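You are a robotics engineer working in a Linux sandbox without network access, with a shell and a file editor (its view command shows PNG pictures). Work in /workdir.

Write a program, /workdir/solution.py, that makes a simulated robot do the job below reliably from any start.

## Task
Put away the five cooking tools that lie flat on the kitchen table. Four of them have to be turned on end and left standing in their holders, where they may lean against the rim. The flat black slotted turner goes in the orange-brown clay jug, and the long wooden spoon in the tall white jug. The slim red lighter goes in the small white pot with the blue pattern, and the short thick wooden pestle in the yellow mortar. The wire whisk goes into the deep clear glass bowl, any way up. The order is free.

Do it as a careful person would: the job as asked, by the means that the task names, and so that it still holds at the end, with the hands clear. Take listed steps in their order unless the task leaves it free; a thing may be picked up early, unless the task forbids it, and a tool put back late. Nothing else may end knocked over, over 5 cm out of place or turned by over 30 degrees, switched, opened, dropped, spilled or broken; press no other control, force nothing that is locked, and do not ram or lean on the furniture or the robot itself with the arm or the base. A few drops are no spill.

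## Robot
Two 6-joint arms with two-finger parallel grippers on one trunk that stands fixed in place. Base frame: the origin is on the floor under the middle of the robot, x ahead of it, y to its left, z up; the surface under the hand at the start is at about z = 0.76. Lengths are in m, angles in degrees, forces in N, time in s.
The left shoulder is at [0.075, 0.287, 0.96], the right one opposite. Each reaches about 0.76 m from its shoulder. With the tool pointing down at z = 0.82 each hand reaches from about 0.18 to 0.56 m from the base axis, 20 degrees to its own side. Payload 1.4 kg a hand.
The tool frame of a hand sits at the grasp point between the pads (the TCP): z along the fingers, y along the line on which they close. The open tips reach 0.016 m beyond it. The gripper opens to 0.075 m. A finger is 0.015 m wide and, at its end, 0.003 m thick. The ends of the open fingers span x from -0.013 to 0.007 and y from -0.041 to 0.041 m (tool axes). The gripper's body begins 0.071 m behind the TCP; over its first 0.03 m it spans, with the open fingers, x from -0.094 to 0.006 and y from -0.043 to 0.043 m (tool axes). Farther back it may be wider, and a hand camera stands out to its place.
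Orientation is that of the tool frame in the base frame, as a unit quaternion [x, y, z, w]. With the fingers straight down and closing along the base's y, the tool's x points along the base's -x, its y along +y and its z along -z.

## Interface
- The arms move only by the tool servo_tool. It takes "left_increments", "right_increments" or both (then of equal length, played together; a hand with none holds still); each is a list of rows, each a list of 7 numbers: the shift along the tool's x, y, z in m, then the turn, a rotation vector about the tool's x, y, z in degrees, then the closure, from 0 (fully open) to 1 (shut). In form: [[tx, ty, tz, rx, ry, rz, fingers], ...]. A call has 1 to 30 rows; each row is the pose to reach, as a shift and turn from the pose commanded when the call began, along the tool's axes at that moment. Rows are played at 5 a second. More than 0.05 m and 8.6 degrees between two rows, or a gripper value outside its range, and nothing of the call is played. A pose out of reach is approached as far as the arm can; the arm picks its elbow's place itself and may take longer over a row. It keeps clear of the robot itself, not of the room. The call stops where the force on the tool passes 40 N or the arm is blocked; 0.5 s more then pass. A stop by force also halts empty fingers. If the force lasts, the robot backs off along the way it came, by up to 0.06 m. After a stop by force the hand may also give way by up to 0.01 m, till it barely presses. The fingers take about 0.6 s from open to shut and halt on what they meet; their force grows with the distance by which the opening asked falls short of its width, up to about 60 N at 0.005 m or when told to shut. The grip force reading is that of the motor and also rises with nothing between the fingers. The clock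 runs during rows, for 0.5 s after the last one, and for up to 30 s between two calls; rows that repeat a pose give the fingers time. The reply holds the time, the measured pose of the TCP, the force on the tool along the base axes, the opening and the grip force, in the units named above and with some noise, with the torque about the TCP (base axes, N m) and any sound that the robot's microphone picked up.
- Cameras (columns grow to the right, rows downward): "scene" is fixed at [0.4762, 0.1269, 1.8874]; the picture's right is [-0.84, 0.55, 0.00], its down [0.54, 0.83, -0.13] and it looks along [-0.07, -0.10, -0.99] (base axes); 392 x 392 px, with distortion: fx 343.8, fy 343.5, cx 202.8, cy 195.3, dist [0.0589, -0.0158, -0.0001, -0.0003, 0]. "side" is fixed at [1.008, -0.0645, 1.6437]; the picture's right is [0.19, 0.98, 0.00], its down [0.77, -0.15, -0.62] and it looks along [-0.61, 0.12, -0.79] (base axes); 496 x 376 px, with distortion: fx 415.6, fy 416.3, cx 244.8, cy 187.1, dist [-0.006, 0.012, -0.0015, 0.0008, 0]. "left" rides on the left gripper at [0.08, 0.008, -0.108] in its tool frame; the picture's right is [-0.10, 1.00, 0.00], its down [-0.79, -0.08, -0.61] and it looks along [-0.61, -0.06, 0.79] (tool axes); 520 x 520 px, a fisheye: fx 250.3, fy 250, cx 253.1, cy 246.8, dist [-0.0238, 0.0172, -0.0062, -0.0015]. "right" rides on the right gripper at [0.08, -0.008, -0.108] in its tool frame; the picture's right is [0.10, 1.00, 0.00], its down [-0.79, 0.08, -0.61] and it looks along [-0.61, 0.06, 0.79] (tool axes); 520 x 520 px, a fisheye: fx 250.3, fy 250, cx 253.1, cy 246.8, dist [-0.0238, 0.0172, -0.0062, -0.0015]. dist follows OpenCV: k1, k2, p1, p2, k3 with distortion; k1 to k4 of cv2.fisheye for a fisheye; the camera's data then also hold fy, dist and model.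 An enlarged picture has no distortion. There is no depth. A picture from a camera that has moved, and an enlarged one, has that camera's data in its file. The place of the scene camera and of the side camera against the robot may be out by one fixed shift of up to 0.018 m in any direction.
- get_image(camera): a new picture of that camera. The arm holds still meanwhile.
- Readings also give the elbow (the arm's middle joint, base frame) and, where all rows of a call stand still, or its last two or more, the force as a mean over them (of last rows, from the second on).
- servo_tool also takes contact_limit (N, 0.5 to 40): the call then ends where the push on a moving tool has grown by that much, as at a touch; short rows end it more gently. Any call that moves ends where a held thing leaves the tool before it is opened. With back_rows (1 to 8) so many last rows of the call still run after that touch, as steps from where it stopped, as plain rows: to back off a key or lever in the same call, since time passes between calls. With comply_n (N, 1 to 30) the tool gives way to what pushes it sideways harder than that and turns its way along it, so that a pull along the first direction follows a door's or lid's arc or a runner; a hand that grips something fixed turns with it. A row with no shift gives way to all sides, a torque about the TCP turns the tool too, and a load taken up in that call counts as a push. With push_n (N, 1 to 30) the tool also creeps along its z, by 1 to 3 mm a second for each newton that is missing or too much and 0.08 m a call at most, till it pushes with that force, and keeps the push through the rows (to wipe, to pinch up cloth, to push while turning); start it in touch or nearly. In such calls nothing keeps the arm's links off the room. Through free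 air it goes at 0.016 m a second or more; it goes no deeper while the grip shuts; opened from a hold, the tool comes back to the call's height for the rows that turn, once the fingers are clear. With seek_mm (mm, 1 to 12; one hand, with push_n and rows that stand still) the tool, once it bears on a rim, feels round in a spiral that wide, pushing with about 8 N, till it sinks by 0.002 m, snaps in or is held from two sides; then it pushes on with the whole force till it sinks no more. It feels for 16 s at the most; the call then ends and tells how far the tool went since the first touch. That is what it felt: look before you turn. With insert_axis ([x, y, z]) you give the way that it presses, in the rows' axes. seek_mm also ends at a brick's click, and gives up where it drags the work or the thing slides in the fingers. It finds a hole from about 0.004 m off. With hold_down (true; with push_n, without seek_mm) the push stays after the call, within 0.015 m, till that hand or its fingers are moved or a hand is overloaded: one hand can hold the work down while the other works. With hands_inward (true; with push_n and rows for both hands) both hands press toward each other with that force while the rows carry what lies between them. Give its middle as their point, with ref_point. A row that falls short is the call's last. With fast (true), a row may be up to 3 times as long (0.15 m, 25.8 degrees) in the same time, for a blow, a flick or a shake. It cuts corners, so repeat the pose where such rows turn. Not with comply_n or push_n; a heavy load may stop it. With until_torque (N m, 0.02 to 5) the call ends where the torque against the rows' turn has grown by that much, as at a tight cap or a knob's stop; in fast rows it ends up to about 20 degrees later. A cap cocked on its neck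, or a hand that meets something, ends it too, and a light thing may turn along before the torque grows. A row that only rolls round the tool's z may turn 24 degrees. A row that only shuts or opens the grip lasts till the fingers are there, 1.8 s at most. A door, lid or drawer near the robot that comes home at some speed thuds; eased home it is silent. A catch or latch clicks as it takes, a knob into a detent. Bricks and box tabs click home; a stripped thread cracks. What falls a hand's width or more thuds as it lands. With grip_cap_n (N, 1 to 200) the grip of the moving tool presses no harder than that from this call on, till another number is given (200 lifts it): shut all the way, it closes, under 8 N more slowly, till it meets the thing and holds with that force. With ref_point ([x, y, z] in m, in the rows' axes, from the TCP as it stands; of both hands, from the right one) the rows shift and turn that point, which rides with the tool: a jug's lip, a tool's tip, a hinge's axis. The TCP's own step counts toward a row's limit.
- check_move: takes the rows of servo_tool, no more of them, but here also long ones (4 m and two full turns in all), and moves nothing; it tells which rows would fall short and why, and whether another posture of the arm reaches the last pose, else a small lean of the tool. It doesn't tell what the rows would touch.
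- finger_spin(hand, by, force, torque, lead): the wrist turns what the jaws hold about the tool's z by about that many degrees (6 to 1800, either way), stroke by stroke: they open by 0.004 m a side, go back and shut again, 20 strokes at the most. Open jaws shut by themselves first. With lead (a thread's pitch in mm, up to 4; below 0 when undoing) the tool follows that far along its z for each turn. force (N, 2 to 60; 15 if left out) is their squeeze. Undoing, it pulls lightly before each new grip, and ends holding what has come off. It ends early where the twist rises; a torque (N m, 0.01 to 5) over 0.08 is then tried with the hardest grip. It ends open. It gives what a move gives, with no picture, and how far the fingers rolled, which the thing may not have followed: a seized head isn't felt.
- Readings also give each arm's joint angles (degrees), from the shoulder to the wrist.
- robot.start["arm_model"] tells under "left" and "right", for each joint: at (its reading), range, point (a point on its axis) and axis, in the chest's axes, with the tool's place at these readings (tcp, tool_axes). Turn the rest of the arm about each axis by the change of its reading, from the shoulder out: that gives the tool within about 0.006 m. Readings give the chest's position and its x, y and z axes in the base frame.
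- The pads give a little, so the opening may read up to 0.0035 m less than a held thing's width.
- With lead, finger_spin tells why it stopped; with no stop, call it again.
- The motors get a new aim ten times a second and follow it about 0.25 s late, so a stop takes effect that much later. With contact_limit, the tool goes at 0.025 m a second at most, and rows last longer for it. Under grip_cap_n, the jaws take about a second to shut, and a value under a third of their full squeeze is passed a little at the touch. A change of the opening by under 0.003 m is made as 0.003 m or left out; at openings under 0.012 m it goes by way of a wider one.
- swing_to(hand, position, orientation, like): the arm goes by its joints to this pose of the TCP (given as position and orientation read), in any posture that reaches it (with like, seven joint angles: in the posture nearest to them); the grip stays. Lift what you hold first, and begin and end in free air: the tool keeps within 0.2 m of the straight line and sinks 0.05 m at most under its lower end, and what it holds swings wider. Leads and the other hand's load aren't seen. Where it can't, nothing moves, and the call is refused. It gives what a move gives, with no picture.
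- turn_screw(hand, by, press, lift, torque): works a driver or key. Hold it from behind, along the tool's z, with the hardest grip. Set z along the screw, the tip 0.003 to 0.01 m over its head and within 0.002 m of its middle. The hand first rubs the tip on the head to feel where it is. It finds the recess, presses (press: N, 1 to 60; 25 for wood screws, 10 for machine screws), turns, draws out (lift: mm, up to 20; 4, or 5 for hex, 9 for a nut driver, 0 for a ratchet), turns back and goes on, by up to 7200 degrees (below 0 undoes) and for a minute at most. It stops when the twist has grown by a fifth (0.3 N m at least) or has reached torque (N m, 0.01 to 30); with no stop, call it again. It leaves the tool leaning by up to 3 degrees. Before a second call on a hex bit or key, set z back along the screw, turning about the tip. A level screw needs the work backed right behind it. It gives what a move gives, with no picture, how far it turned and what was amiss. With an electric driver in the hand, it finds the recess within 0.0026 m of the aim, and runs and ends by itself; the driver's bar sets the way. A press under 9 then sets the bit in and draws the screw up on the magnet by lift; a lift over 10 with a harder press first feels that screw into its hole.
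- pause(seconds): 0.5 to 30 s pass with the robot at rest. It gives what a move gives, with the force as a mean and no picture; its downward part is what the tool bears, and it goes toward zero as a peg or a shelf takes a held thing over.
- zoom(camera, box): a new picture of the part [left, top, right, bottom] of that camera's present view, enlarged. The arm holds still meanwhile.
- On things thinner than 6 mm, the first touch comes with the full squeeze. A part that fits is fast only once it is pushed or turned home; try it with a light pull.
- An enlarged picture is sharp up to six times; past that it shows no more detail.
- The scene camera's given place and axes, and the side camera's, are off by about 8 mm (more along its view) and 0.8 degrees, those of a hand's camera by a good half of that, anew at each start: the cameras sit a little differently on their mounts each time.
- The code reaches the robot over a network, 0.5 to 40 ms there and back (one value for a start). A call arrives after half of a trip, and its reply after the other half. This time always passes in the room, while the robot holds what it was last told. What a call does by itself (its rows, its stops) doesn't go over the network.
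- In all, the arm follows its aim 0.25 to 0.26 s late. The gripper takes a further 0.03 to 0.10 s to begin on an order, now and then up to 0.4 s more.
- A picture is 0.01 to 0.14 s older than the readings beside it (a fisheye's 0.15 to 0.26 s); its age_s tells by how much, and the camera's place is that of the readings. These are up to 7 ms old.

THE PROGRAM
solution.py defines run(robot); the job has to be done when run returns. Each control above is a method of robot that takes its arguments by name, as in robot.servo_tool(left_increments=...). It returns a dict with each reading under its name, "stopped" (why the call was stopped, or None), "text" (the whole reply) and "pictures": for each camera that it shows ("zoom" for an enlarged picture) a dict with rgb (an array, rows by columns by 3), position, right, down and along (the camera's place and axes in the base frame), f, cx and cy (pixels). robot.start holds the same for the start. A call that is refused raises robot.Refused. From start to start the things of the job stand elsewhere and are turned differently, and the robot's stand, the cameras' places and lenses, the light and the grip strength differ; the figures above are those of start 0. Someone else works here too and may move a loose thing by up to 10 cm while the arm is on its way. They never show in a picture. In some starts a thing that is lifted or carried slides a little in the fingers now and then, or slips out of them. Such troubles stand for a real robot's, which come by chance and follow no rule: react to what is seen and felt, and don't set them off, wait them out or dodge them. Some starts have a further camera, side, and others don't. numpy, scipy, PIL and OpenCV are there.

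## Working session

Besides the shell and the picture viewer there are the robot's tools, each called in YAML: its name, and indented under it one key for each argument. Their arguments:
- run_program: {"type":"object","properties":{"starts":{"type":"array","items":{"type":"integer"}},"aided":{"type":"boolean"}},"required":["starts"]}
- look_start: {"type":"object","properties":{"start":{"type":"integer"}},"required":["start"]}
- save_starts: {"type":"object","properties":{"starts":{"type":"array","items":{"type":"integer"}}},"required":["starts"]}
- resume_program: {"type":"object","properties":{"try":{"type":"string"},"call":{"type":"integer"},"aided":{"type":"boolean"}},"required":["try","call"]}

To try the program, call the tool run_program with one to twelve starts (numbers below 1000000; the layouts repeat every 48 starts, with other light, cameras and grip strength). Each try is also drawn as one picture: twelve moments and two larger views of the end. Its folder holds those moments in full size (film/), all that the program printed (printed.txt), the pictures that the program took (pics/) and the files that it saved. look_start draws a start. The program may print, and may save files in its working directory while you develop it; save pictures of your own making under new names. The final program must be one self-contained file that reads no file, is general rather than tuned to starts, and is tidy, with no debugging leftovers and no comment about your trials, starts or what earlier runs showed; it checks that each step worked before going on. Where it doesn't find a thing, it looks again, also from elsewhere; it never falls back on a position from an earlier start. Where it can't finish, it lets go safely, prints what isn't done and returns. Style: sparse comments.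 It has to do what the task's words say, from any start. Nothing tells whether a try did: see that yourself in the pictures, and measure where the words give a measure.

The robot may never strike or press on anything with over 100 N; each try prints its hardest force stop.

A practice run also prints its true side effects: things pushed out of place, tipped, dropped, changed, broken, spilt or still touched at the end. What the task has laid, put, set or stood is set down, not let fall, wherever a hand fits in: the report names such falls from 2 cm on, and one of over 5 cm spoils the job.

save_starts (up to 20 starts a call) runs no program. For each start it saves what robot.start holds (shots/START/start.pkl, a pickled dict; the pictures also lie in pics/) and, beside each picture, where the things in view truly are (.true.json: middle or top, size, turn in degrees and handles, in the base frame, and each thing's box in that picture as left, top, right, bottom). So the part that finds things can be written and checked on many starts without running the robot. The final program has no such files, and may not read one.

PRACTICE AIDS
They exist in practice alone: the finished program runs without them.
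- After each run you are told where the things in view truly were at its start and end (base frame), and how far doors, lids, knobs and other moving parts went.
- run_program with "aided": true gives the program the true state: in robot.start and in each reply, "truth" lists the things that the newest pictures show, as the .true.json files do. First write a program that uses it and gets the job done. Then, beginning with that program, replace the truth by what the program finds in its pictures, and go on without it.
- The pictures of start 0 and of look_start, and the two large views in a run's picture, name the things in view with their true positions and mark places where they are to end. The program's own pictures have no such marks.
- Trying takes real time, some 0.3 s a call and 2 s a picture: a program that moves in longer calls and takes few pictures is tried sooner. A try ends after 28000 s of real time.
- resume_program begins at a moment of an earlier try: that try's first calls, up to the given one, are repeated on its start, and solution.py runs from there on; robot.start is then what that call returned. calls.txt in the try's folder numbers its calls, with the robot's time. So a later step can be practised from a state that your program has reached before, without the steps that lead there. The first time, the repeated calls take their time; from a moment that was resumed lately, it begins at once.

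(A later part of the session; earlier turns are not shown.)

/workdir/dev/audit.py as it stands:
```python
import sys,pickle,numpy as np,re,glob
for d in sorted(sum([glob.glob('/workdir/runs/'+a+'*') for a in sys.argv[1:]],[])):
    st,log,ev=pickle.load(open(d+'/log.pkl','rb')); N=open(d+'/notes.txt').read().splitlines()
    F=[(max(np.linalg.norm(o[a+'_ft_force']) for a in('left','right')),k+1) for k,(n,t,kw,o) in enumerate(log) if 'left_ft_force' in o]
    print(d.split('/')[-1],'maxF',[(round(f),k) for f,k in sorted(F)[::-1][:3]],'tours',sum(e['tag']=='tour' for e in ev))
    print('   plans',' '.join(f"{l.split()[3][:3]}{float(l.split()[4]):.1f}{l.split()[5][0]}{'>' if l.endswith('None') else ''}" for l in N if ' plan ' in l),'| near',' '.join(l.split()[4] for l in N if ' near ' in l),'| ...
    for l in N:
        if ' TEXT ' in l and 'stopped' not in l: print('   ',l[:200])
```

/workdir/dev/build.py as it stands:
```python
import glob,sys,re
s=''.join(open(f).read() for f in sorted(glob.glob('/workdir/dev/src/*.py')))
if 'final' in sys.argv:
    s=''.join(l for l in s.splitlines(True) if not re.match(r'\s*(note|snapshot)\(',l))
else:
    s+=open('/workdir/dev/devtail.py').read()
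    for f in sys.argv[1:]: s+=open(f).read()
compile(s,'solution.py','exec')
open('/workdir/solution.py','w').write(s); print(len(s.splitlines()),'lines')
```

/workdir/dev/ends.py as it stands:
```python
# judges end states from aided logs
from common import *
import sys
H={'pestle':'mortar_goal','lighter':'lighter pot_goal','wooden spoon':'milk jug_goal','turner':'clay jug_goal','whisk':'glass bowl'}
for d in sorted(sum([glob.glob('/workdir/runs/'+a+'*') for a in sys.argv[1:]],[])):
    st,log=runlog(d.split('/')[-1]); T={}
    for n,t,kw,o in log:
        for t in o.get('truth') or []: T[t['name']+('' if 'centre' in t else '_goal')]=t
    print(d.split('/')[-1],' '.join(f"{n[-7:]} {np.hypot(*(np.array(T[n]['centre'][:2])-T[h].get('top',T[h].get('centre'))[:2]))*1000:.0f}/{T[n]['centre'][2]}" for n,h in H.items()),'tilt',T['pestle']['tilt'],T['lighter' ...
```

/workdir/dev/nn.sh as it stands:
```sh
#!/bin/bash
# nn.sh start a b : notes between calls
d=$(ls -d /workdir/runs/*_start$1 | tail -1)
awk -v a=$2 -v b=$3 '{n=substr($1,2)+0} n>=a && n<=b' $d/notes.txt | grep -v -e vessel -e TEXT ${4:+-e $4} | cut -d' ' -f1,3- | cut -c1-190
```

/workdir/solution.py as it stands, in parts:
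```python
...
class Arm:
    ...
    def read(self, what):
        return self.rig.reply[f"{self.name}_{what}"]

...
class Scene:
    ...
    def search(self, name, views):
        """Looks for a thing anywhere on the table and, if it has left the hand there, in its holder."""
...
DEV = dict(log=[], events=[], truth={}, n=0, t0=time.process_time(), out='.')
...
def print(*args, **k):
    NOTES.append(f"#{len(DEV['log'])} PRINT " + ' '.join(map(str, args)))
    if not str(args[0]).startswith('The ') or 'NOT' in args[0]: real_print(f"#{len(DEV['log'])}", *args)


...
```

```bash
cd /workdir/dev; python3 ends.py 024_; python3 audit.py 024_; python3 t59.py 024; for d in /workdir/runs/024_*; do grep -h -e peek $d/notes.txt | cut -d' ' -f4- | tr '\n' ' '; echo; done
```

```text
024_start577 pestle 48/0.856 lighter 18/0.828 n spoon 27/0.903 turner 45/0.907 whisk 74/0.846 tilt 32 23
024_start583 pestle 47/0.856 lighter 20/0.83 n spoon 27/0.905 turner 44/0.908 whisk 75/0.844 tilt 31 17
024_start586 pestle 49/0.858 lighter 20/0.83 n spoon 26/0.903 turner 47/0.908 whisk 75/0.845 tilt 28 17
024_start588 pestle 47/0.857 lighter 21/0.83 n spoon 26/0.904 turner 45/0.908 whisk 81/0.836 tilt 30 16
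024_start594 pestle 48/0.856 lighter 22/0.83 n spoon 26/0.903 turner 44/0.908 whisk 79/0.842 tilt 32 15
024_start596 pestle 48/0.855 lighter 15/0.827 n spoon 27/0.903 turner 45/0.909 whisk 77/0.841 tilt 32 26
024_start604 pestle 47/0.856 lighter 20/0.829 n spoon 26/0.904 turner 45/0.908 whisk 74/0.846 tilt 30 20
024_start618 pestle 47/0.856 lighter 21/0.829 n spoon 26/0.904 turner 45/0.908 whisk 76/0.844 tilt 32 19
024_start577 maxF [(18, 155), (17, 405), (16, 88)] tours 2
   plans pes4.4r whi1.6l lig15.4l> lig1.0l spo0.5r tur0.6l tur2.3l | near 0.347 0.376 0.404 0.087 0.419 | left 0.173 0.343 0.255 0.272 0.298 | nudge 
024_start583 maxF [(17, 80), (16, 359), (15, 360)] tours 3
   plans pes3.1r whi2.4l whi2.1l lig7.7l> lig0.8l spo0.8r tur0.2l | near 0.281 0.362 0.366 0.520 0.386 | left 0.231 0.427 0.404 0.430 0.127 | nudge 
024_start586 maxF [(15, 155), (14, 354), (13, 407)] tours 2
   plans pes2.9r whi0.6l lig8.7l> lig1.7l lig1.1l spo0.5r tur0.5l | near 0.361 0.408 0.313 0.344 0.472 | left 0.242 0.382 0.295 0.395 0.205 | nudge #302:14.915
024_start588 maxF [(14, 189), (12, 233), (12, 306)] tours 1
   plans pes2.7r whi2.6l lig11.5l> lig0.8l spo1.1r tur0.6l | near 0.321 0.483 0.511 0.497 | left 0.295 0.348 0.410 0.300 0.168 | nudge #252:13.992
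024_start594 maxF [(14, 155), (13, 201), (12, 183)] tours 1
   plans pes3.2r whi1.0l lig10.0l> lig0.9l spo0.5r tur0.7l | near 0.408 0.453 0.318 0.557 | left 0.274 0.380 0.296 0.301 0.265 | nudge #254:14.636 #307:14.607
024_start596 maxF [(16, 146), (12, 213), (12, 202)] tours 1
   plans pes4.9r> pes0.1r whi2.9l lig7.7l> lig1.0l spo0.5r tur0.4l | near 0.376 0.408 0.504 0.447 | left 0.407 0.360 0.405 0.277 0.213 | nudge 
024_start604 maxF [(16, 364), (15, 80), (14, 355)] tours 1
   plans pes2.7r whi0.1l lig14.1l> lig2.1l spo0.6r tur0.6l | near 0.351 0.527 0.302 0.480 | left 0.172 0.393 0.384 0.343 0.259 | nudge 
024_start618 maxF [(16, 248), (15, 420), (14, 153)] tours 3
   plans pes3.5r whi3.6l lig14.7l> lig13.0l> lig0.8l spo0.3r tur0.2l lig0.8l | near 0.412 0.486 0.441 0.335 0.413 0.463 | left 0.265 0.289 0.260 0.091 0.270 | nudge 
024_start577 #335 turner 69mm -1d
held 25 [ 711. -234.  859.] open 33 [ 708. -226.  855.] 
held 25 [ 653. -174.  859.] open 31 [ 654. -161.  856.] 
held 24 [ 611. -285.  859.] open 28 [ 611. -291.  858.] 
held 25 [ 624. -294.  859.] open 30 [ 619. -299.  857.] 
held 25 [ 676. -218.  859.] open 30 [ 671. -223.  857.] 
held 90 [ 471. -332.  778.] open 92 [ 471. -333.  776.] held 24 [ 765. -257.  859.] open 32 [ 774. -264.  855.] 
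held 25 [ 640. -221.  866.] open 30 [ 642. -208.  857.] 
held 26 [ 697. -288.  858.] open 31 [ 689. -291.  856.] 
```

```bash
cd /workdir/dev; ./nn.sh 618 184 200 route | grep -v -e bias -e review| cut -c1-175; echo; ./nn.sh 618 230 345 route | grep -v -e bias -e descend| cut -c1-200; echo;  ./nn.sh 586 225 242 route | grep -v -e bias -e review| cut -c1-175; cat slips.py | head -20
```

```text
#184 standing 0.431 [whisk mid [0.776 0.29  0.837] x [ 0.227 -0.866  0.446] err [  2 -16  -7] true yaw -80.0 tilt 40]
#184 search whisk (0.201 0.603) ([whisk mid [ 0.42  -0.204  0.781] x [-0.169 -0.986  0.001] err [-354 -510  -63] true yaw -80.0 tilt 40])
#184 plan lighter 14.717 left [ 0.1  0.5  0.3 -1.   4. ] None
#190 track lighter 0.449 (0.381 0.316) [lighter mid [0.551 0.008 0.768] x [-0.023 -1.    -0.002] err [ 6 -9  2] true yaw 0.0 tilt 90]
#191 descend 0.838 [-0.665 -0.346 -1.425]
#192 descend 0.803 [-0.34  -0.014  0.992]
#194 near lighter 0.486
#195 descend 0.791 [-0.22   0.207 -0.216]
#196 descend 0.783 [ 0.313 -0.142  2.434]
#197 shut 0.019 0.017
#198 STOPPED stopped in row 4 (left hand): the held thing left the tool; the commanded pose is now the measured one
#198 Trying again: the left arm stopped: stopped in row 4 (left hand): the held thing left the tool; the commanded pose is now the measured one

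#232 search lighter (0.615 0.528 0.446 0.388 0.383 0.365) ([lighter mid [0.543 0.013 0.768] x [-0.033 -0.999 -0.002] err [  5 -10   2] true yaw -1.0 tilt 90])
#232 plan lighter 12.963 left [ 0.1  0.5  0.1 -1.   4. ] None
#239 track lighter 0.491 (0.353 0.324) [lighter mid [0.543 0.015 0.767] x [-0.034 -0.999 -0.002] err [ 5 -8  1] true yaw -1.0 tilt 90]
#243 near lighter 0.441
#247 shut 0.019 0.017
#252 gauge (0.468 0.360) [-0.559 -0.02  -0.388 -0.229  0.554  1.983] [lighter mid [0.539 0.016 0.808] x [-0.048 -0.999 -0.023] err [  7 -11   3] true yaw -2.0 tilt 92]
#252 lay 180 1.562
#258 gauge (0.395 0.319) [ 1.498  1.063 -0.191 -0.452 -0.047  1.595] [lighter mid [0.499 0.304 0.826] x [-0.009  1.    -0.029] err [12 -8  2] true yaw -179.0 tilt 91]
#270 track lighter 0.476 (0.476 0.055) [lighter mid [0.499 0.297 0.766] x [ 0.008  1.    -0.006] err [ 10 -11   0] true yaw -180.0 tilt 90]
#279 review morta=0.414 clay =0.422 white=0.462 pot=0.536 bowl=0.148 turne=0.577 spoon=0.431 pestl=0.507 whisk=0.456 light=0.561
#279 plan lighter 0.772 left [ 0.118  0.     0.    -1.     1.   ] 0
#285 track lighter 0.575 (0.573 0.127) [lighter mid [0.499 0.297 0.767] x [ 0.012  1.    -0.003] err [ 10 -11   1] true yaw -180.0 tilt 90]
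#289 near lighter 0.335
#292 shut 0.019 0.017
#297 gauge (0.263 0.284) [ -4.3  -4.6  -0.3  -1.2  -1.1 -30.8] [lighter mid [0.493 0.295 0.777] x [0.02  0.997 0.07 ] err [ 13 -14  11] true yaw 178.0 tilt 90]
#297 placing 0.232 [ 0.135 -0.135  0.982] [ 0.135 -0.135  0.982]
#298 STOPPED stopped in row 1 (left hand): the held thing left the tool; the commanded pose is now the measured one
#298 Trying again: the left arm stopped: stopped in row 1 (left hand): the held thing left the tool; the commanded pose is now the measured one
#310 review morta=0.421 clay =0.423 white=0.465 pot=0.536 bowl=0.152 turne=0.579 spoon=0.429 pestl=0.500 whisk=0.458

#227 plan lighter 1.748 left [ 0.112  0.     0.    -1.     0.   ] 0
#233 track lighter 0.551 (0.557 0.265) [lighter mid [0.472 0.152 0.766] x [0.496 0.868 0.003] err [-1 -2  0] true yaw 150.0 tilt 90]
#234 descend 0.832 [-2.001  0.74  -2.379]
#235 descend 0.797 [ 3.2 -1.3  3.5]
#237 near lighter 0.313
#238 descend 0.785 [ 0.852 -1.268 -0.09 ]
#239 descend 0.777 [-1.239 -0.02  -0.117]
#240 shut 0.019 0.017
#241 STOPPED stopped in row 4 (left hand): the held thing left the tool; the commanded pose is now the measured one
#241 Trying again: the left arm stopped: stopped in row 4 (left hand): the held thing left the tool; the commanded pose is now the measured one
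from common import *
import sys
np.set_printoptions(precision=2,suppress=True,linewidth=200)
for d in sorted(sum([glob.glob('/workdir/runs/'+a+'*') for a in sys.argv[1:]],[])):
    run=d.split('/')[-1]
    try: st,log=runlog(run)
    except Exception: continue
    N=open(d+'/notes.txt').read().splitlines() if glob.glob(d+'/notes.txt') else []
    for k,(n,t,kw,o) in enumerate(log):
        if o.get('stopped') and 'left the tool' in o['stopped']:
            h=[x[:-11] for x in kw if x.endswith('increments')][0]
            j=max(j for j in range(k) if log[j][0]=='servo_tool' and log[j][2].get(h+'_increments',[[0]*7])[-1][6]==1 and log[j-1][2].get(h+'_increments',[[0]*7])[-1][6]<1 and log[j-1][0]=='servo_tool')
            prev=[l for l in N if int(l.split()[0][1:])<=k and ' plan ' in l]
            R=Rot.from_quat(o[h+'_orientation']).as_matrix()
            moving=sum(len(log[i][2].get(h+'_increments',[])) for i in range(j+1,k))
            print(run[9:],k+1,prev[-1].split()[3] if prev else '','calls since grip',k-j,'rows before',moving,o['stopped'][11:17],'of',len(kw[h+'_increments']),'t since',round(o['time_s']-log[j][3]['time_s'],1),'from',np.array(log[j][3][h+'_position']),'at',np.array(o[h+'_position']),'z',R[2,2].round(2))
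```

```bash
cd /workdir/dev; cp -r src src_v6; python3 build.py final; cat > lint.py <<'E'
import ast,re,collections
s=open('/workdir/solution.py').read(); t=ast.parse(s)
words=collections.Counter(re.findall(r'[A-Za-z_]\w*',s))
for n in ast.walk(t):
    if isinstance(n,(ast.FunctionDef,ast.ClassDef)) and words[n.name]==1: print('unused def',n.name)
    if isinstance(n,ast.Attribute) and isinstance(n.ctx,ast.Store):
        if not any(isinstance(m,ast.Attribute) and m.attr==n.attr and isinstance(m.ctx,ast.Load) for m in ast.walk(t)): print('attr never read',n.attr,n.lineno)
    if isinstance(n,ast.FunctionDef):
        st={m.id for m in ast.walk(n) if isinstance(m,ast.Name) and isinstance(m.ctx,ast.Store)}|{a.arg for a in n.args.args}
        ld={m.id for m in ast.walk(n) if isinstance(m,ast.Name) and isinstance(m.ctx,ast.Load)}
        u=st-ld-{'_','self'}
        if u: print('unused local',n.name,u)
for n in t.body:
    if isinstance(n,ast.Assign):
        for m in ast.walk(n.targets[0]):
            if isinstance(m,ast.Name) and words[m.id]==1: print('unused const',m.id)
    if isinstance(n,(ast.Import,ast.ImportFrom)):
        for a in n.names:
            if words[a.asname or a.name]==1: print('unused import',a.name)
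print('long',[(i+1,len(l)) for i,l in enumerate(s.split('\n')) if len(l)>125])
print([l for l in s.split('\n') if re.search(r'note\(|snapshot|open\(|truth|pickle|DEV',l)])
E
python3 lint.py; grep -n "^\s*#" /workdir/solution.py | cut -c1-170; wc /workdir/solution.py
```

```text
1648 lines
unused local outline {'eye'}
long [(745, 132), (758, 136), (991, 126), (1056, 135), (1178, 131), (1262, 126)]
[]
24:# Stations along each tool in mm: place, half width, half thickness, height of the middle as it lies.
42:# Outer wall of each vessel in mm: height, radius. A cup is any small vessel that isn't part of the job.
51:# Middle line of the jugs' handles in mm: radius, height.
57:# Each tool's holder, in the order of work.
59:# How a tool stands on its first station: how far that is from the holder's axis and above the table (mm), the leans
60:# to let go at, the lean at rest, and the stations where it may be gripped, the best first.
69:# Stations where a tool may be gripped to shift it on the table, the best first.
72:# Colour against the table's, as logarithms of red over green, green over blue, and green; then how far each may stray.
79:# Wood hardly differs from the table, so its edge is told from a shadow's by the colours across it: the share
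80:# of that cue, and the weights of log red, green and blue at TAPS outside the edge.
86:# Two edges of an open finger as its own camera sees them, in the tool frame.
89:# Balls that fill the hand, in the tool frame: x, y, z, radius. A finger's y counts from its pad.
96:# Corners of what a finger and half the palm hide from their camera.
99:# Balls that fill an arm: the shares of the vectors that Chain.forward gives in the centre, and the radius.
1092:# A plan that isn't direct first shifts the tool on the table.
1300:# The least score at which a thing counts as seen.
 1648  9910 81244 /workdir/solution.py
```

```bash
cd /workdir/dev; for n in 745 758 991 1056 1178 1262; do sed -n ${n}p /workdir/solution.py; done; awk 'length>120' /workdir/solution.py | wc -l
```

```text
            uv, weight = (cv2.resize(np.float32(image), self.SIZE) for image in (view.project(grid), weight.reshape(len(grid), -1)))
                layer = known * blend(name, layer, lambda tap: cv2.warpAffine(log, np.c_[np.eye(2), -way * tap / self.CELL], self.SIZE))
                    [arm.offsets, arm.shift, arm.seat], spread(0.25, 2), joined([upper, self.other(arm).balls()]), self.loads)
    for sigma, count, blurs, keep in ((spread((25, 5, 5), (3, 8, 8)), 100, (3, 1.5), 6), (spread((15, 3, 3), 4), 300, (1.5, 1, 0), 1)):
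        tips = np.outer(np.maximum(heights - 0.025, 0), 2.2 * tipped)[..., None] * unit(np.cross(bottom - self.arm.chain.base, UP))
            cost = np.linalg.norm(np.diff(q, axis=1), axis=2).sum(1) / 100 + 20 * shortfall(room, 0.045).mean(1) + 300 * tight
18
```

```bash
cd /workdir; wc -l solution.py; awk 'length>120 {print FILENAME": "FNR": "length}' solution.py; ls dev dev/src; ls runs | tail -5
```

```text
1648 solution.py
solution.py: 84: 121
solution.py: 97: 124
solution.py: 255: 123
solution.py: 745: 132
solution.py: 758: 136
solution.py: 788: 125
solution.py: 880: 121
solution.py: 884: 122
solution.py: 991: 126
solution.py: 1056: 135
solution.py: 1114: 122
solution.py: 1151: 121
solution.py: 1159: 123
solution.py: 1178: 131
solution.py: 1191: 122
solution.py: 1222: 125
solution.py: 1262: 126
solution.py: 1387: 121
dev:
X.pkl
audit.py
build.py
cal.pkl
cat.py
common.py
crop.py
devtail.py
dv.py
e1.py
e2.py
e3.py
edit.py
ends.py
ev.py
explib.py
forces.py
gauges.py
kin.py
lint.py
models.py
nn.sh
noside.py
peek.py
rp.py
slips.py
src
src_v0
src_v1
src_v2
src_v3
src_v4
src_v5
src_v6
t1.py
t10.py
t11.py
t12.py
t13.py
t14.py
t15.py
t16.py
t17.py
t18.py
t19.py
t2.py
t20.py
t21.py
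t22.py
t23.py
t24.py
t25.py
t26.py
t27.py
t28.py
t29.py
t3.py
t30.py
t31.py
t32.py
t33.py
t34.py
t35.py
t36.py
t37.py
t38.py
t39.py
t4.py
t40.py
t41.py
t42.py
t43.py
t44.py
t45.py
t46.py
t47.py
t48.py
t49.py
t5.py
t50.py
t51.py
t52.py
t53.py
t54.py
t55.py
t56.py
t57.py
t58.py
t59.py
t6.py
t60.py
t61.py
t62.py
t63.py
t7.py
t8.py
t9.py
vis.py
x1.py

dev/src:
a_base.py
b_things.py
c_vision.py
d_rig.py
e_survey.py
f_plan.py
g_job.py
024_start588
024_start594
024_start596
024_start604
024_start618
```

```bash
cd /workdir; sed -n 1,420p solution.py
```

```text
"""Puts five cooking tools away in their holders.

The outlines of known shapes are matched in the pictures of all cameras. The same matches calibrate the
cameras and the arms. Poses are 4 x 4 matrices in the base frame; joints are in degrees.
"""
import copy
import itertools
from collections import namedtuple

import cv2
import numpy as np
from scipy.spatial import ConvexHull
from scipy.spatial.transform import Rotation as Rot

TABLE = 0.76
UP = np.array([0.0, 0.0, 1.0])
ONE = np.float32(4096)


def metres(rows):
    return np.array(rows, float) / 1000


# Stations along each tool in mm: place, half width, half thickness, height of the middle as it lies.
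TOOLS = {
    "pestle": metres([(0, 0, 0, 19), (1, 13, 13, 19), (3, 14.5, 14.5, 19), (20, 20, 20, 19), (40, 17.5, 17.5, 19),
                      (70, 13.2, 13.2, 19), (110, 12.2, 12.2, 19), (150, 11.2, 11.2, 19), (164, 14, 14, 19),
                      (168, 9, 9, 19), (170, 0, 0, 19)]),
    "lighter": metres([(0, 0, 0, 6), (0.2, 9, 5, 6), (2, 11.4, 6.3, 6), (82, 11.4, 6.3, 6), (86, 9.4, 5.3, 6),
                       (123, 9.4, 5.3, 6), (124, 3.5, 3.5, 6), (131, 3.2, 3.2, 6), (132, 0, 0, 6)]),
    "whisk": metres([(0, 0, 0, 10), (1, 2, 2, 10), (10, 2, 2, 10), (12, 10, 10, 10), (120, 10.3, 10.3, 17.5),
                     (127, 6, 6, 18.5), (150, 8, 8, 21), (182, 14.6, 14.6, 23.5), (212, 23, 23, 25.5),
                     (242, 26.7, 26.7, 27.5), (265, 22, 22, 28), (280, 13.5, 13.5, 29), (289, 0, 0, 29)]),
    "spoon": metres([(0, 0, 0, 8.5), (2, 4.7, 4.7, 8.5), (6, 6.4, 6.4, 8.5), (212, 4.9, 4.9, 8), (220, 12, 5, 8),
                     (230, 19, 5, 8), (245, 23.5, 5, 8.5), (258, 24.4, 5, 9), (275, 22, 4, 9.5), (290, 13.5, 3, 10),
                     (299, 0, 0, 10.5)]),
    "turner": metres([(0, 0, 0, 8), (4, 9.5, 6, 8), (12, 12, 7.5, 8), (45, 12.4, 7.5, 9), (80, 10.4, 7, 9.5),
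                      (121, 8, 6, 12), (123, 4.3, 4, 12), (170, 4.4, 4, 15.5), (227, 4.5, 4, 7), (228, 20, 2, 4),
                      (233, 25, 2, 3.5), (257, 36.8, 2, 2), (316, 38.5, 2, 9), (324, 33.7, 2, 10), (327, 25, 2, 10.5),
                      (327.2, 0, 0, 10.5)]),
}
# Outer wall of each vessel in mm: height, radius. A cup is any small vessel that isn't part of the job.
VESSELS = {
    "mortar": metres([(0, 43.5), (25, 47), (50, 54), (70, 61), (86.5, 65)]),
    "pot": metres([(0, 34), (10, 37), (95.5, 39)]),
    "bowl": metres([(0, 40), (18, 62), (34, 75), (50, 82), (70.5, 92)]),
    "white jug": metres([(0, 40), (25, 45.5), (48, 49.5), (90, 42), (125, 36), (152, 40.5)]),
    "clay jug": metres([(0, 43), (20, 52), (55, 55.5), (100, 49), (135, 52), (166, 56)]),
    "cup": metres([(0, 31), (95, 38)]),
}
# Middle line of the jugs' handles in mm: radius, height.
HANDLES = {
    "white jug": metres([(37, 128), (60, 127), (72, 102), (66, 70), (49, 56)]),
    "clay jug": metres([(54, 138), (68, 136), (78, 108), (75, 76), (58, 62)]),
}
HANDLE_RADIUS = 0.005
# Each tool's holder, in the order of work.
HOLDERS = {"pestle": "mortar", "whisk": "bowl", "lighter": "pot", "spoon": "white jug", "turner": "clay jug"}
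# How a tool stands on its first station: how far that is from the holder's axis and above the table (mm), the leans
# to let go at, the lean at rest, and the stations where it may be gripped, the best first.
Stand = namedtuple("Stand", "out up leans rest stations")
STANDS = {
    "pestle": Stand(7, 18, (24, 8), 29, (130, 115, 145)),
    "whisk": Stand(-64, 35, (68, 61, 55), 71, (108, 90)),
    "lighter": Stand(-5, 7, (11,), 22, (112, 118)),
    "spoon": Stand(-8, 6, (9,), 17, (185, 172, 198)),
    "turner": Stand(-8, 7, (12,), 21, (195, 205)),
}
# Stations where a tool may be gripped to shift it on the table, the best first.
SHIFT_STATIONS = {"pestle": (75, 95, 115, 55), "whisk": (105, 85, 60, 35), "lighter": (55, 35, 75, 18, 105),
                  "spoon": (170, 140, 195, 100, 60), "turner": (105, 80, 150, 190, 50)}
# Colour against the table's, as logarithms of red over green, green over blue, and green; then how far each may stray.
WHITE = (-0.2, -0.4, 0.25, 0.1, 0.22, 0.8)
TINTS = {"pestle": (0.01, 0.02, -0.05, 0.09, 0.28, 0.6), "spoon": (0.01, -0.03, 0, 0.08, 0.24, 0.6),
         "turner": (-0.14, -0.32, -0.6, 0.14, 0.28, 0.5), "whisk": (-0.08, -0.16, 0.1, 0.18, 0.42, 0.5),
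         "lighter": (0.8, -0.48, -0.7, 0.5, 0.25, 1), "mortar": (-0.04, 0.85, 0.3, 0.12, 0.65, 1),
         "clay jug": (0.3, 0.08, -0.6, 0.2, 0.5, 1), "bowl": (-0.09, -0.19, 0.1, 0.12, 0.25, 0.6),
         "pot": WHITE, "white jug": WHITE, "cup": (-0.2, -0.4, 0, 0.3, 0.5, 3)}
# Wood hardly differs from the table, so its edge is told from a shadow's by the colours across it: the share
# of that cue, and the weights of log red, green and blue at TAPS outside the edge.
TAPS = metres([-6, -3, 0, 3, 6])
WOODEN = {
    "pestle": (0.3, [(0.7, -4.4, 3.1), (9.5, -2.1, -4.7), (2.9, -4.2, 1.9), (-8.2, 2.4, 0.7), (-4.9, 8.3, -1)]),
    "spoon": (0.55, [(8.3, -6.1, -0.1), (10.5, -15.2, 6.2), (-2.6, -3.6, 0.8), (-10.7, 14.5, -4.4), (-5.5, 10.4, -2.5)]),
}
# Two edges of an open finger as its own camera sees them, in the tool frame.
FINGER_EDGES = [metres([(3.7, 40.7, 15.9), (3.7, 41.3, 13.2), (3.7, 43.8, -1.3), (3.7, 45.9, -11.6), (3.7, 63.9, -55)]),
                metres([(-10.3, 38.7, 15.2), (-13.4, 38.7, 12.1), (-24.5, 38.7, -1.3), (-36, 38.7, -21.9)])]
# Balls that fill the hand, in the tool frame: x, y, z, radius. A finger's y counts from its pad.
FINGER_BALLS = metres([(1, 2, 12, 4), (-7, 2, 11, 4), (0, 3, 1, 6), (-16, 3, 0, 5), (-1, 5, -14, 8), (-27, 4, -14, 6),
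                       (-2, 11, -31, 10), (-22, 10, -32, 10), (-43, 8, -32, 8), (-4, 14, -50, 13), (-30, 14, -50, 13),
                       (-57, 13, -49, 12), (-83, 14, -58, 12)])
PALM_BALLS = metres([(x, y, -71, 17) for x in (-78, -44, -6) for y in (-30, 0, 30)]
                    + [(-44, 0, -98, 30), (-44, 0, -126, 30), (-78, 0, -88, 17), (86, 0, -113, 20)]
                    + [(x, 0, -113, 8) for x in (0, 18, 36, 54)])
# Corners of what a finger and half the palm hide from their camera.
FINGER_HULL = metres([(4, -1, 17), (4, 4, 17), (-11, -1, 16), (-40, -1, -20), (-83, -1, -55), (-83, 20, -55), (4, 27, -55)])
PALM_HULL = metres([(4, 60, -69), (-94, 45, -55), (4, 45, -85), (-14, 35, -140)])
# Balls that fill an arm: the shares of the vectors that Chain.forward gives in the centre, and the radius.
UPPER_BALLS = np.array([(1 - t, t, 0, 0, 0, 0, 0, 0.05) for t in np.linspace(0, 1, 5)]
                       + [(0, 1 - t, t, 0, 0, 0, 0, 0.04) for t in np.linspace(0.17, 0.83, 5)])
WRIST_BALLS = np.array([(0, 0, 1, 0, 0, 0, 0, 0.045)] + [(0, 0, 0, 1, *ball) for ball in metres(
    [(0, 0, 0, 34), (-35, 0, 25, 30), (0, 0, 35, 31), (0, 0, 60, 31)]
    + [(19 * np.cos(t), 19 * np.sin(t), 81, 13) for t in np.radians(np.arange(0, 360, 60))])])
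LINK_BALLS = np.r_[UPPER_BALLS, WRIST_BALLS]
OPEN = 0.075
PARK = np.array([-75, 0, 85, 65, 90, 0])
SURVEY = np.array([(-10, -20, 108, 55, 50, -35), (-4, -8, 102, 69, 83, -2), (19, 8, 89, 66, 90, -72),
                   (50, 21, 67, 70, 123, 53), (26, 14, 78, 39, 95, 4), (21, 16, 79, 63, 87, 84)])


def unit(v):
    v = np.asarray(v, float)
    return v / (np.linalg.norm(v, axis=-1, keepdims=True) + 1e-12)


def dot(a, b):
    return (a * b).sum(-1)


def level(angle):
    angle = np.asarray(angle, float)
    return np.stack([np.cos(angle), np.sin(angle), 0 * angle], -1)


def pose(p=(0, 0, 0), R=np.eye(3)):
    p = np.asarray(p, float)
    M = np.zeros(np.broadcast_shapes(p.shape[:-1], R.shape[:-2]) + (4, 4))
    M[..., :3, :3], M[..., :3, 3], M[..., 3, 3] = R, p, 1
    return M


def turn(vector):
    vector = np.asarray(vector, float)
    return Rot.from_rotvec(vector.reshape(-1, 3)).as_matrix().reshape(vector.shape + (3,))


def axes(x, z):
    """The rotation with this x axis whose z axis is nearest to z."""
    x, z = np.broadcast_arrays(unit(x), z)
    y = unit(np.cross(z, x))
    return np.stack([x, y, np.cross(x, y)], -1)


def step(twist, pivot=np.zeros(3)):
    """The motion of a twist: a rotation vector about the pivot, then a shift."""
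    R = turn(twist[..., :3])
    return pose(twist[..., 3:] + pivot - R @ pivot, R)


def raised(M, height):
    return pose(np.multiply.outer(height, UP)) @ M


def twist_of(M):
    return np.r_[Rot.from_matrix(M[:3, :3]).as_rotvec(), M[:3, 3]]


def inverse(M):
    R = np.swapaxes(M[..., :3, :3], -1, -2)
    return pose(-(R @ M[..., :3, 3:])[..., 0], R)


def carry(M, points):
    return points @ np.swapaxes(M[..., :3, :3], -1, -2) + M[..., None, :3, 3]


def spaced(rows, gap, columns=3):
    """Evenly spaced rows along a polyline."""
    arc = np.r_[0, np.cumsum(np.linalg.norm(np.diff(rows[:, :columns], axis=0), axis=1))]
    at = np.linspace(0, arc[-1], int(arc[-1] / gap) + 2)
    return np.stack([np.interp(at, arc, column) for column in rows.T], -1)


def segments(lines):
    """Middles and directions of the pieces of polylines."""
    lines = np.asarray(lines)
    return (lines[:, 1:] + lines[:, :-1]).reshape(-1, 3) / 2, unit(np.diff(lines, axis=1)).reshape(-1, 3)


def joined(pairs):
    return tuple(np.concatenate(part) for part in zip(*pairs))


def combinations(*values):
    return [grid.ravel() for grid in np.meshgrid(*values, indexing="ij")]


def lattice(corner, cell, size, z):
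    x, y = (low + cell * np.arange(count) for low, count in zip(corner, size))
    return np.stack(np.broadcast_arrays(x[None], y[:, None], z), -1)


def spread(degrees, millimetres):
    """The standard deviations of a twist."""
    return np.r_[np.radians(np.broadcast_to(degrees, 3)), np.broadcast_to(millimetres, 3) / 1000]


class Unknown:
    """A few numbers to be estimated, which are expected to be near zero."""

    def __init__(self, sigma):
        self.sigma = np.asarray(sigma, float) + 1e-7
        self.x = np.zeros(len(self.sigma))


class Chain:
    """Closed-form kinematics of one arm. Its joints: yaw, shoulder, elbow, pitch, bend, roll."""

    def __init__(self, model, chest):
        point = np.array(model["point"]) + chest
        self.side = -np.sign(model["axis"][0][2])
        self.limits = np.delete(np.array(model["range"]), 2, 0)
        self.base = np.r_[point[0, :2], point[1, 2]]
        self.offset = np.linalg.norm(point[1] - self.base)
        self.upper = np.linalg.norm(point[3] - point[1])
        self.fore = np.linalg.norm(point[4] - point[3])
        self.crook = np.radians(model["at"][1] + model["at"][3]) - np.arccos((point[4, 2] - point[3, 2]) / self.fore)
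        bend_axis = np.array(model["axis"][5])
        wrist = point[5] + bend_axis * dot(point[4] - point[5], bend_axis)
        self.link = np.linalg.norm(wrist - point[4])
        self.tool = np.array(model["tool_axes"]) @ (np.array(model["tcp"]) + chest - wrist) * [1, 0, 1]

    def forward(self, q):
        """The tool's pose; then shoulder, elbow, pitch joint and wrist, and the wrist's axes ahead, across and over."""
        q = np.radians(q)
        out = level(-self.side * q[..., 0])

        def way(angle):
            return np.sin(angle)[..., None] * out + np.cos(angle)[..., None] * UP

        shoulder = self.base + self.offset * out
        elbow = shoulder + self.upper * way(q[..., 1])
        knuckle = elbow + self.fore * way(q[..., 1] + q[..., 2] - self.crook)
        pitch = q[..., 1] + q[..., 2] + q[..., 3]
        wrist = knuckle + self.link * way(pitch)
        bend, roll = self.side * (q[..., 4:5] - np.pi / 2), -self.side * q[..., 5:6]
        z = np.cos(bend) * way(pitch) + np.sin(bend) * np.cross(UP, out)
        under = way(pitch + np.pi / 2)
        R = axes(np.cos(roll) * under + np.sin(roll) * np.cross(z, under), z)
        vectors = [shoulder, elbow, knuckle, wrist, way(pitch), np.cross(UP, out), -under]
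        return pose(wrist + R @ self.tool, R), np.stack(vectors, -2)

    def inverse(self, M):
        """The joints for a pose, and by how many degrees the arm is short of being stretched straight."""
        wrist = M[..., :3, 3] - M[..., :3, :3] @ self.tool - self.base
        out = unit(wrist * [1, 1, 0])
        x, z = M[..., :3, 0], M[..., :3, 2]
        pitch = np.arctan2(dot(z, out), z[..., 2]) % (2 * np.pi)
        bend = np.arcsin(np.clip(dot(z, np.cross(UP, out)), -1, 1))
        under = np.cos(pitch)[..., None] * out - np.sin(pitch)[..., None] * UP
        roll = np.arctan2(dot(x, np.cross(z, under)), dot(x, under))
        r = dot(wrist, out) - self.offset - self.link * np.sin(pitch)
        h = wrist[..., 2] - self.link * np.cos(pitch)
        fold = np.arccos(np.clip((r * r + h * h - self.upper ** 2 - self.fore ** 2) / (2 * self.upper * self.fore), -1, 1))
        shoulder = np.arctan2(r, h) - np.arctan2(self.fore * np.sin(fold), self.upper + self.fore * np.cos(fold))
        elbow = fold + self.crook
        q = [-self.side * np.arctan2(out[..., 1], out[..., 0]), shoulder, elbow, pitch - shoulder - elbow,
             np.pi / 2 + self.side * bend, -self.side * roll]
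        return np.degrees(np.stack(q, -1)), np.degrees(fold)


class Thing:
    """Something on the table. Its x axis runs along a tool, or from a vessel's axis to its handle."""
    lying = faint = False

    def __init__(self, name, M):
        self.name, self.M = name, M

    @property
    def middle(self):
        return carry(self.M, self.centre[None])[0]

    def outline(self, eye):
        """Points and tangents of the outline as seen from eye."""
        points, tangents = self.own_outline(carry(inverse(self.M), eye[None])[0])
        return carry(self.M, points), tangents @ self.M[:3, :3].T


class Tool(Thing):
    """A tool. Its stations run from 0 at the handle's end, or the pestle's thick end, to its length."""

    def __init__(self, name, M, shape=None):
        super().__init__(name, M)
        self.shape, self.stand = TOOLS[name] if shape is None else shape, STANDS[name]
        self.length = self.shape[-1, 0]
        self.centre = self.axis_at(self.length / 2)
        self.slack = spread((0, 1.5, 1.5), (6, 4, 2)) if name == "pestle" else spread((2, 0.2, 1.5), (6, 4, 0.5))

    @property
    def lying(self):
        return self.skin()[:, 2].max() < TABLE + 0.045

    @property
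    def faint(self):
        return self.name in WOODEN and self.lying

    @property
    def foot(self):
        return min(self.skin(), key=lambda point: point[2])

    def moved(self, M):
        return Tool(self.name, M, self.shape)

    def on_edge(self):
        s, a, b, _ = self.shape.T
        return Tool(self.name, self.M, np.c_[s, b, a, np.full(len(s), a.max())])

    def axis_at(self, s):
        s = np.asarray(s, float)
        return np.stack([s, 0 * s, np.interp(s, self.shape[:, 0], self.shape[:, 3])], -1)

    def upright(self, holder, lean, way, roll):
        """Poses with the foot in a holder, for each lean, direction of lean and roll in degrees."""
        lean, way, roll = np.radians([lean, way, roll])
        x = np.sin(lean)[:, None] * level(way) + np.cos(lean)[:, None] * UP
        at = holder.M[:3, 3] + (self.stand.out * level(way) + self.stand.up * UP) / 1000
        return pose(at, axes(x, UP) @ turn(roll[:, None] * [1, 0, 0])) @ pose(-self.axis_at(0))

    def pivoted(self, angle):
        """A load, turned between the fingers."""
        return self.moved(pose(R=turn([0, angle, 0])) @ self.M)

    def crosswise(self, limit):
        """A load, turned between the fingers till it is within so many degrees of square to them."""
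        swing, limit = np.arctan2(-self.M[0, 2], -self.M[2, 2]), np.radians(limit)
        return self.pivoted(np.clip(swing, -limit, limit) - swing)

    def width_at(self, s):
        return 2 * np.interp(s, self.shape[:, 0], self.shape[:, 1])

    def own_outline(self, eye):
        gap = self.length / 60
        s, a, b, _ = spaced(self.shape, gap, 2).T + 1e-5
        way = (eye - self.axis_at(s)) / np.c_[a, a, b]
        cosine = (1 + way[:, 0] * np.gradient(a, s)) / np.hypot(way[:, 1], way[:, 2])
        aside, toward = np.arccos(np.clip(cosine, -1, 1)), np.unwrap(np.arctan2(way[:, 2], way[:, 1]))
        _, s, a, b, aside, toward = spaced(np.c_[b * aside, s, a, b, aside, toward], gap, 3).T
        sides = [self.axis_at(s) + np.c_[0 * s, a * np.cos(t), b * np.sin(t)] for t in (toward - aside, toward + aside)]
        points, tangents = segments([sides[1], sides[0][::-1]])
        grazed = np.sin(aside[1:]) + np.sin(aside[:-1]) > 0.01
        centres, radii = self.own_balls()
        seen = np.r_[grazed, grazed[::-1]] & ~behind(points, eye, centres, radii - 0.003)
        return points[seen], tangents[seen]

    def skin(self):
        return carry(self.M, self.axis_at(np.linspace(0.03, 0.97, 30) * self.length))

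    def own_balls(self):
        s = np.linspace(0.006, self.length - 0.006, int(self.length / 0.012))
        a, b = (np.interp(s, self.shape[:, 0], self.shape[:, k]) for k in (1, 2))
        radius = np.minimum(np.maximum(b, np.minimum(a, 0.007)), np.minimum(s, self.length - s))
        middle, out = self.axis_at(s), (a - radius)[:, None] * [0, 1, 0]
        wide = a - radius > 0.003
        return joined([(middle, radius), ((middle + out)[wide], radius[wide]), ((middle - out)[wide], radius[wide])])

    def balls(self):
        points, radii = self.own_balls()
        return carry(self.M, points), radii

    def hides(self, points, eye):
        return behind(points, eye, *self.balls())

    def distance(self, points):
        return ball_distance(points, *self.balls())

    def gap(self, points):
        """The distance as seen from above."""
        centres, radii = self.balls()
        return ball_distance(points * [1, 1, 0], centres * [1, 1, 0], radii)


class Vessel(Thing):
    slack = spread((0, 0, 3), (5, 5, 0))

    def __init__(self, name, M):
        super().__init__(name, M)
        self.wall = VESSELS[name]
        self.height, self.rim = self.wall[-1]
        self.centre = self.height * UP
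        self.handle = np.insert(spaced(HANDLES[name], 0.008), 1, 0, 1) if name in HANDLES else np.zeros((0, 3))

    def moved(self, M):
        return Vessel(self.name, M)

    def covers(self, points, eye):
        """Which points the wall hides. Nothing shows in the dark of the clay jug."""
        z = np.linspace(0, self.height, 14)
        t = (z - points[:, 2:]) / (eye[2] - points[:, 2:] + 1e-9)
        xy = points[:, None, :2] + t[..., None] * (eye - points)[:, None, :2]
        within = np.linalg.norm(xy, axis=-1) < np.interp(z, *self.wall.T) - 0.002
        inside = np.hypot(*points.T[:2]) < np.interp(points[:, 2], *self.wall.T, right=0) - 0.005
        return ((within != (inside & (self.name != "clay jug"))[:, None]) & (t > 0) & (t < 1)).any(1)

    def hides(self, points, eye):
        if self.name == "bowl":
            return np.zeros(len(points), bool)
        own = inverse(self.M)
        return self.covers(carry(own, points), carry(own, eye[None])[0])

    def skin(self):
        return carry(self.M, self.centre + (self.rim - 0.008) * level(np.linspace(0, 2 * np.pi, 30)))

    def flank(self, eye):
        """Points of the outer wall that face the eye."""
        way = eye - self.middle
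        angle, z = combinations(np.linspace(-0.9, 0.9, 9), np.linspace(0.02, 0.07, 6))
        points = np.interp(z, *self.wall.T)[:, None] * level(angle + np.arctan2(way[1], way[0])) + z[:, None] * UP
        return self.M[:3, 3] + points[:len(points) if unit(way)[2] < 0.93 else 1]

    def own_outline(self, eye):
        out = level(np.linspace(0, 2 * np.pi, 64, endpoint=False))
        parts = []
        z = np.linspace(0.008, self.height - 0.008, 18)
        r = np.interp(z, *self.wall.T)
        slope = np.gradient(r, z)
        c = (r + slope * (eye[2] - z)) / np.hypot(*eye[:2])
        z, r, slope, c = (v[np.abs(c) < 0.8] for v in (z, r, slope, c))
        for sign in (1, -1):
            side = level(np.arctan2(eye[1], eye[0]) + sign * np.arccos(c))
```

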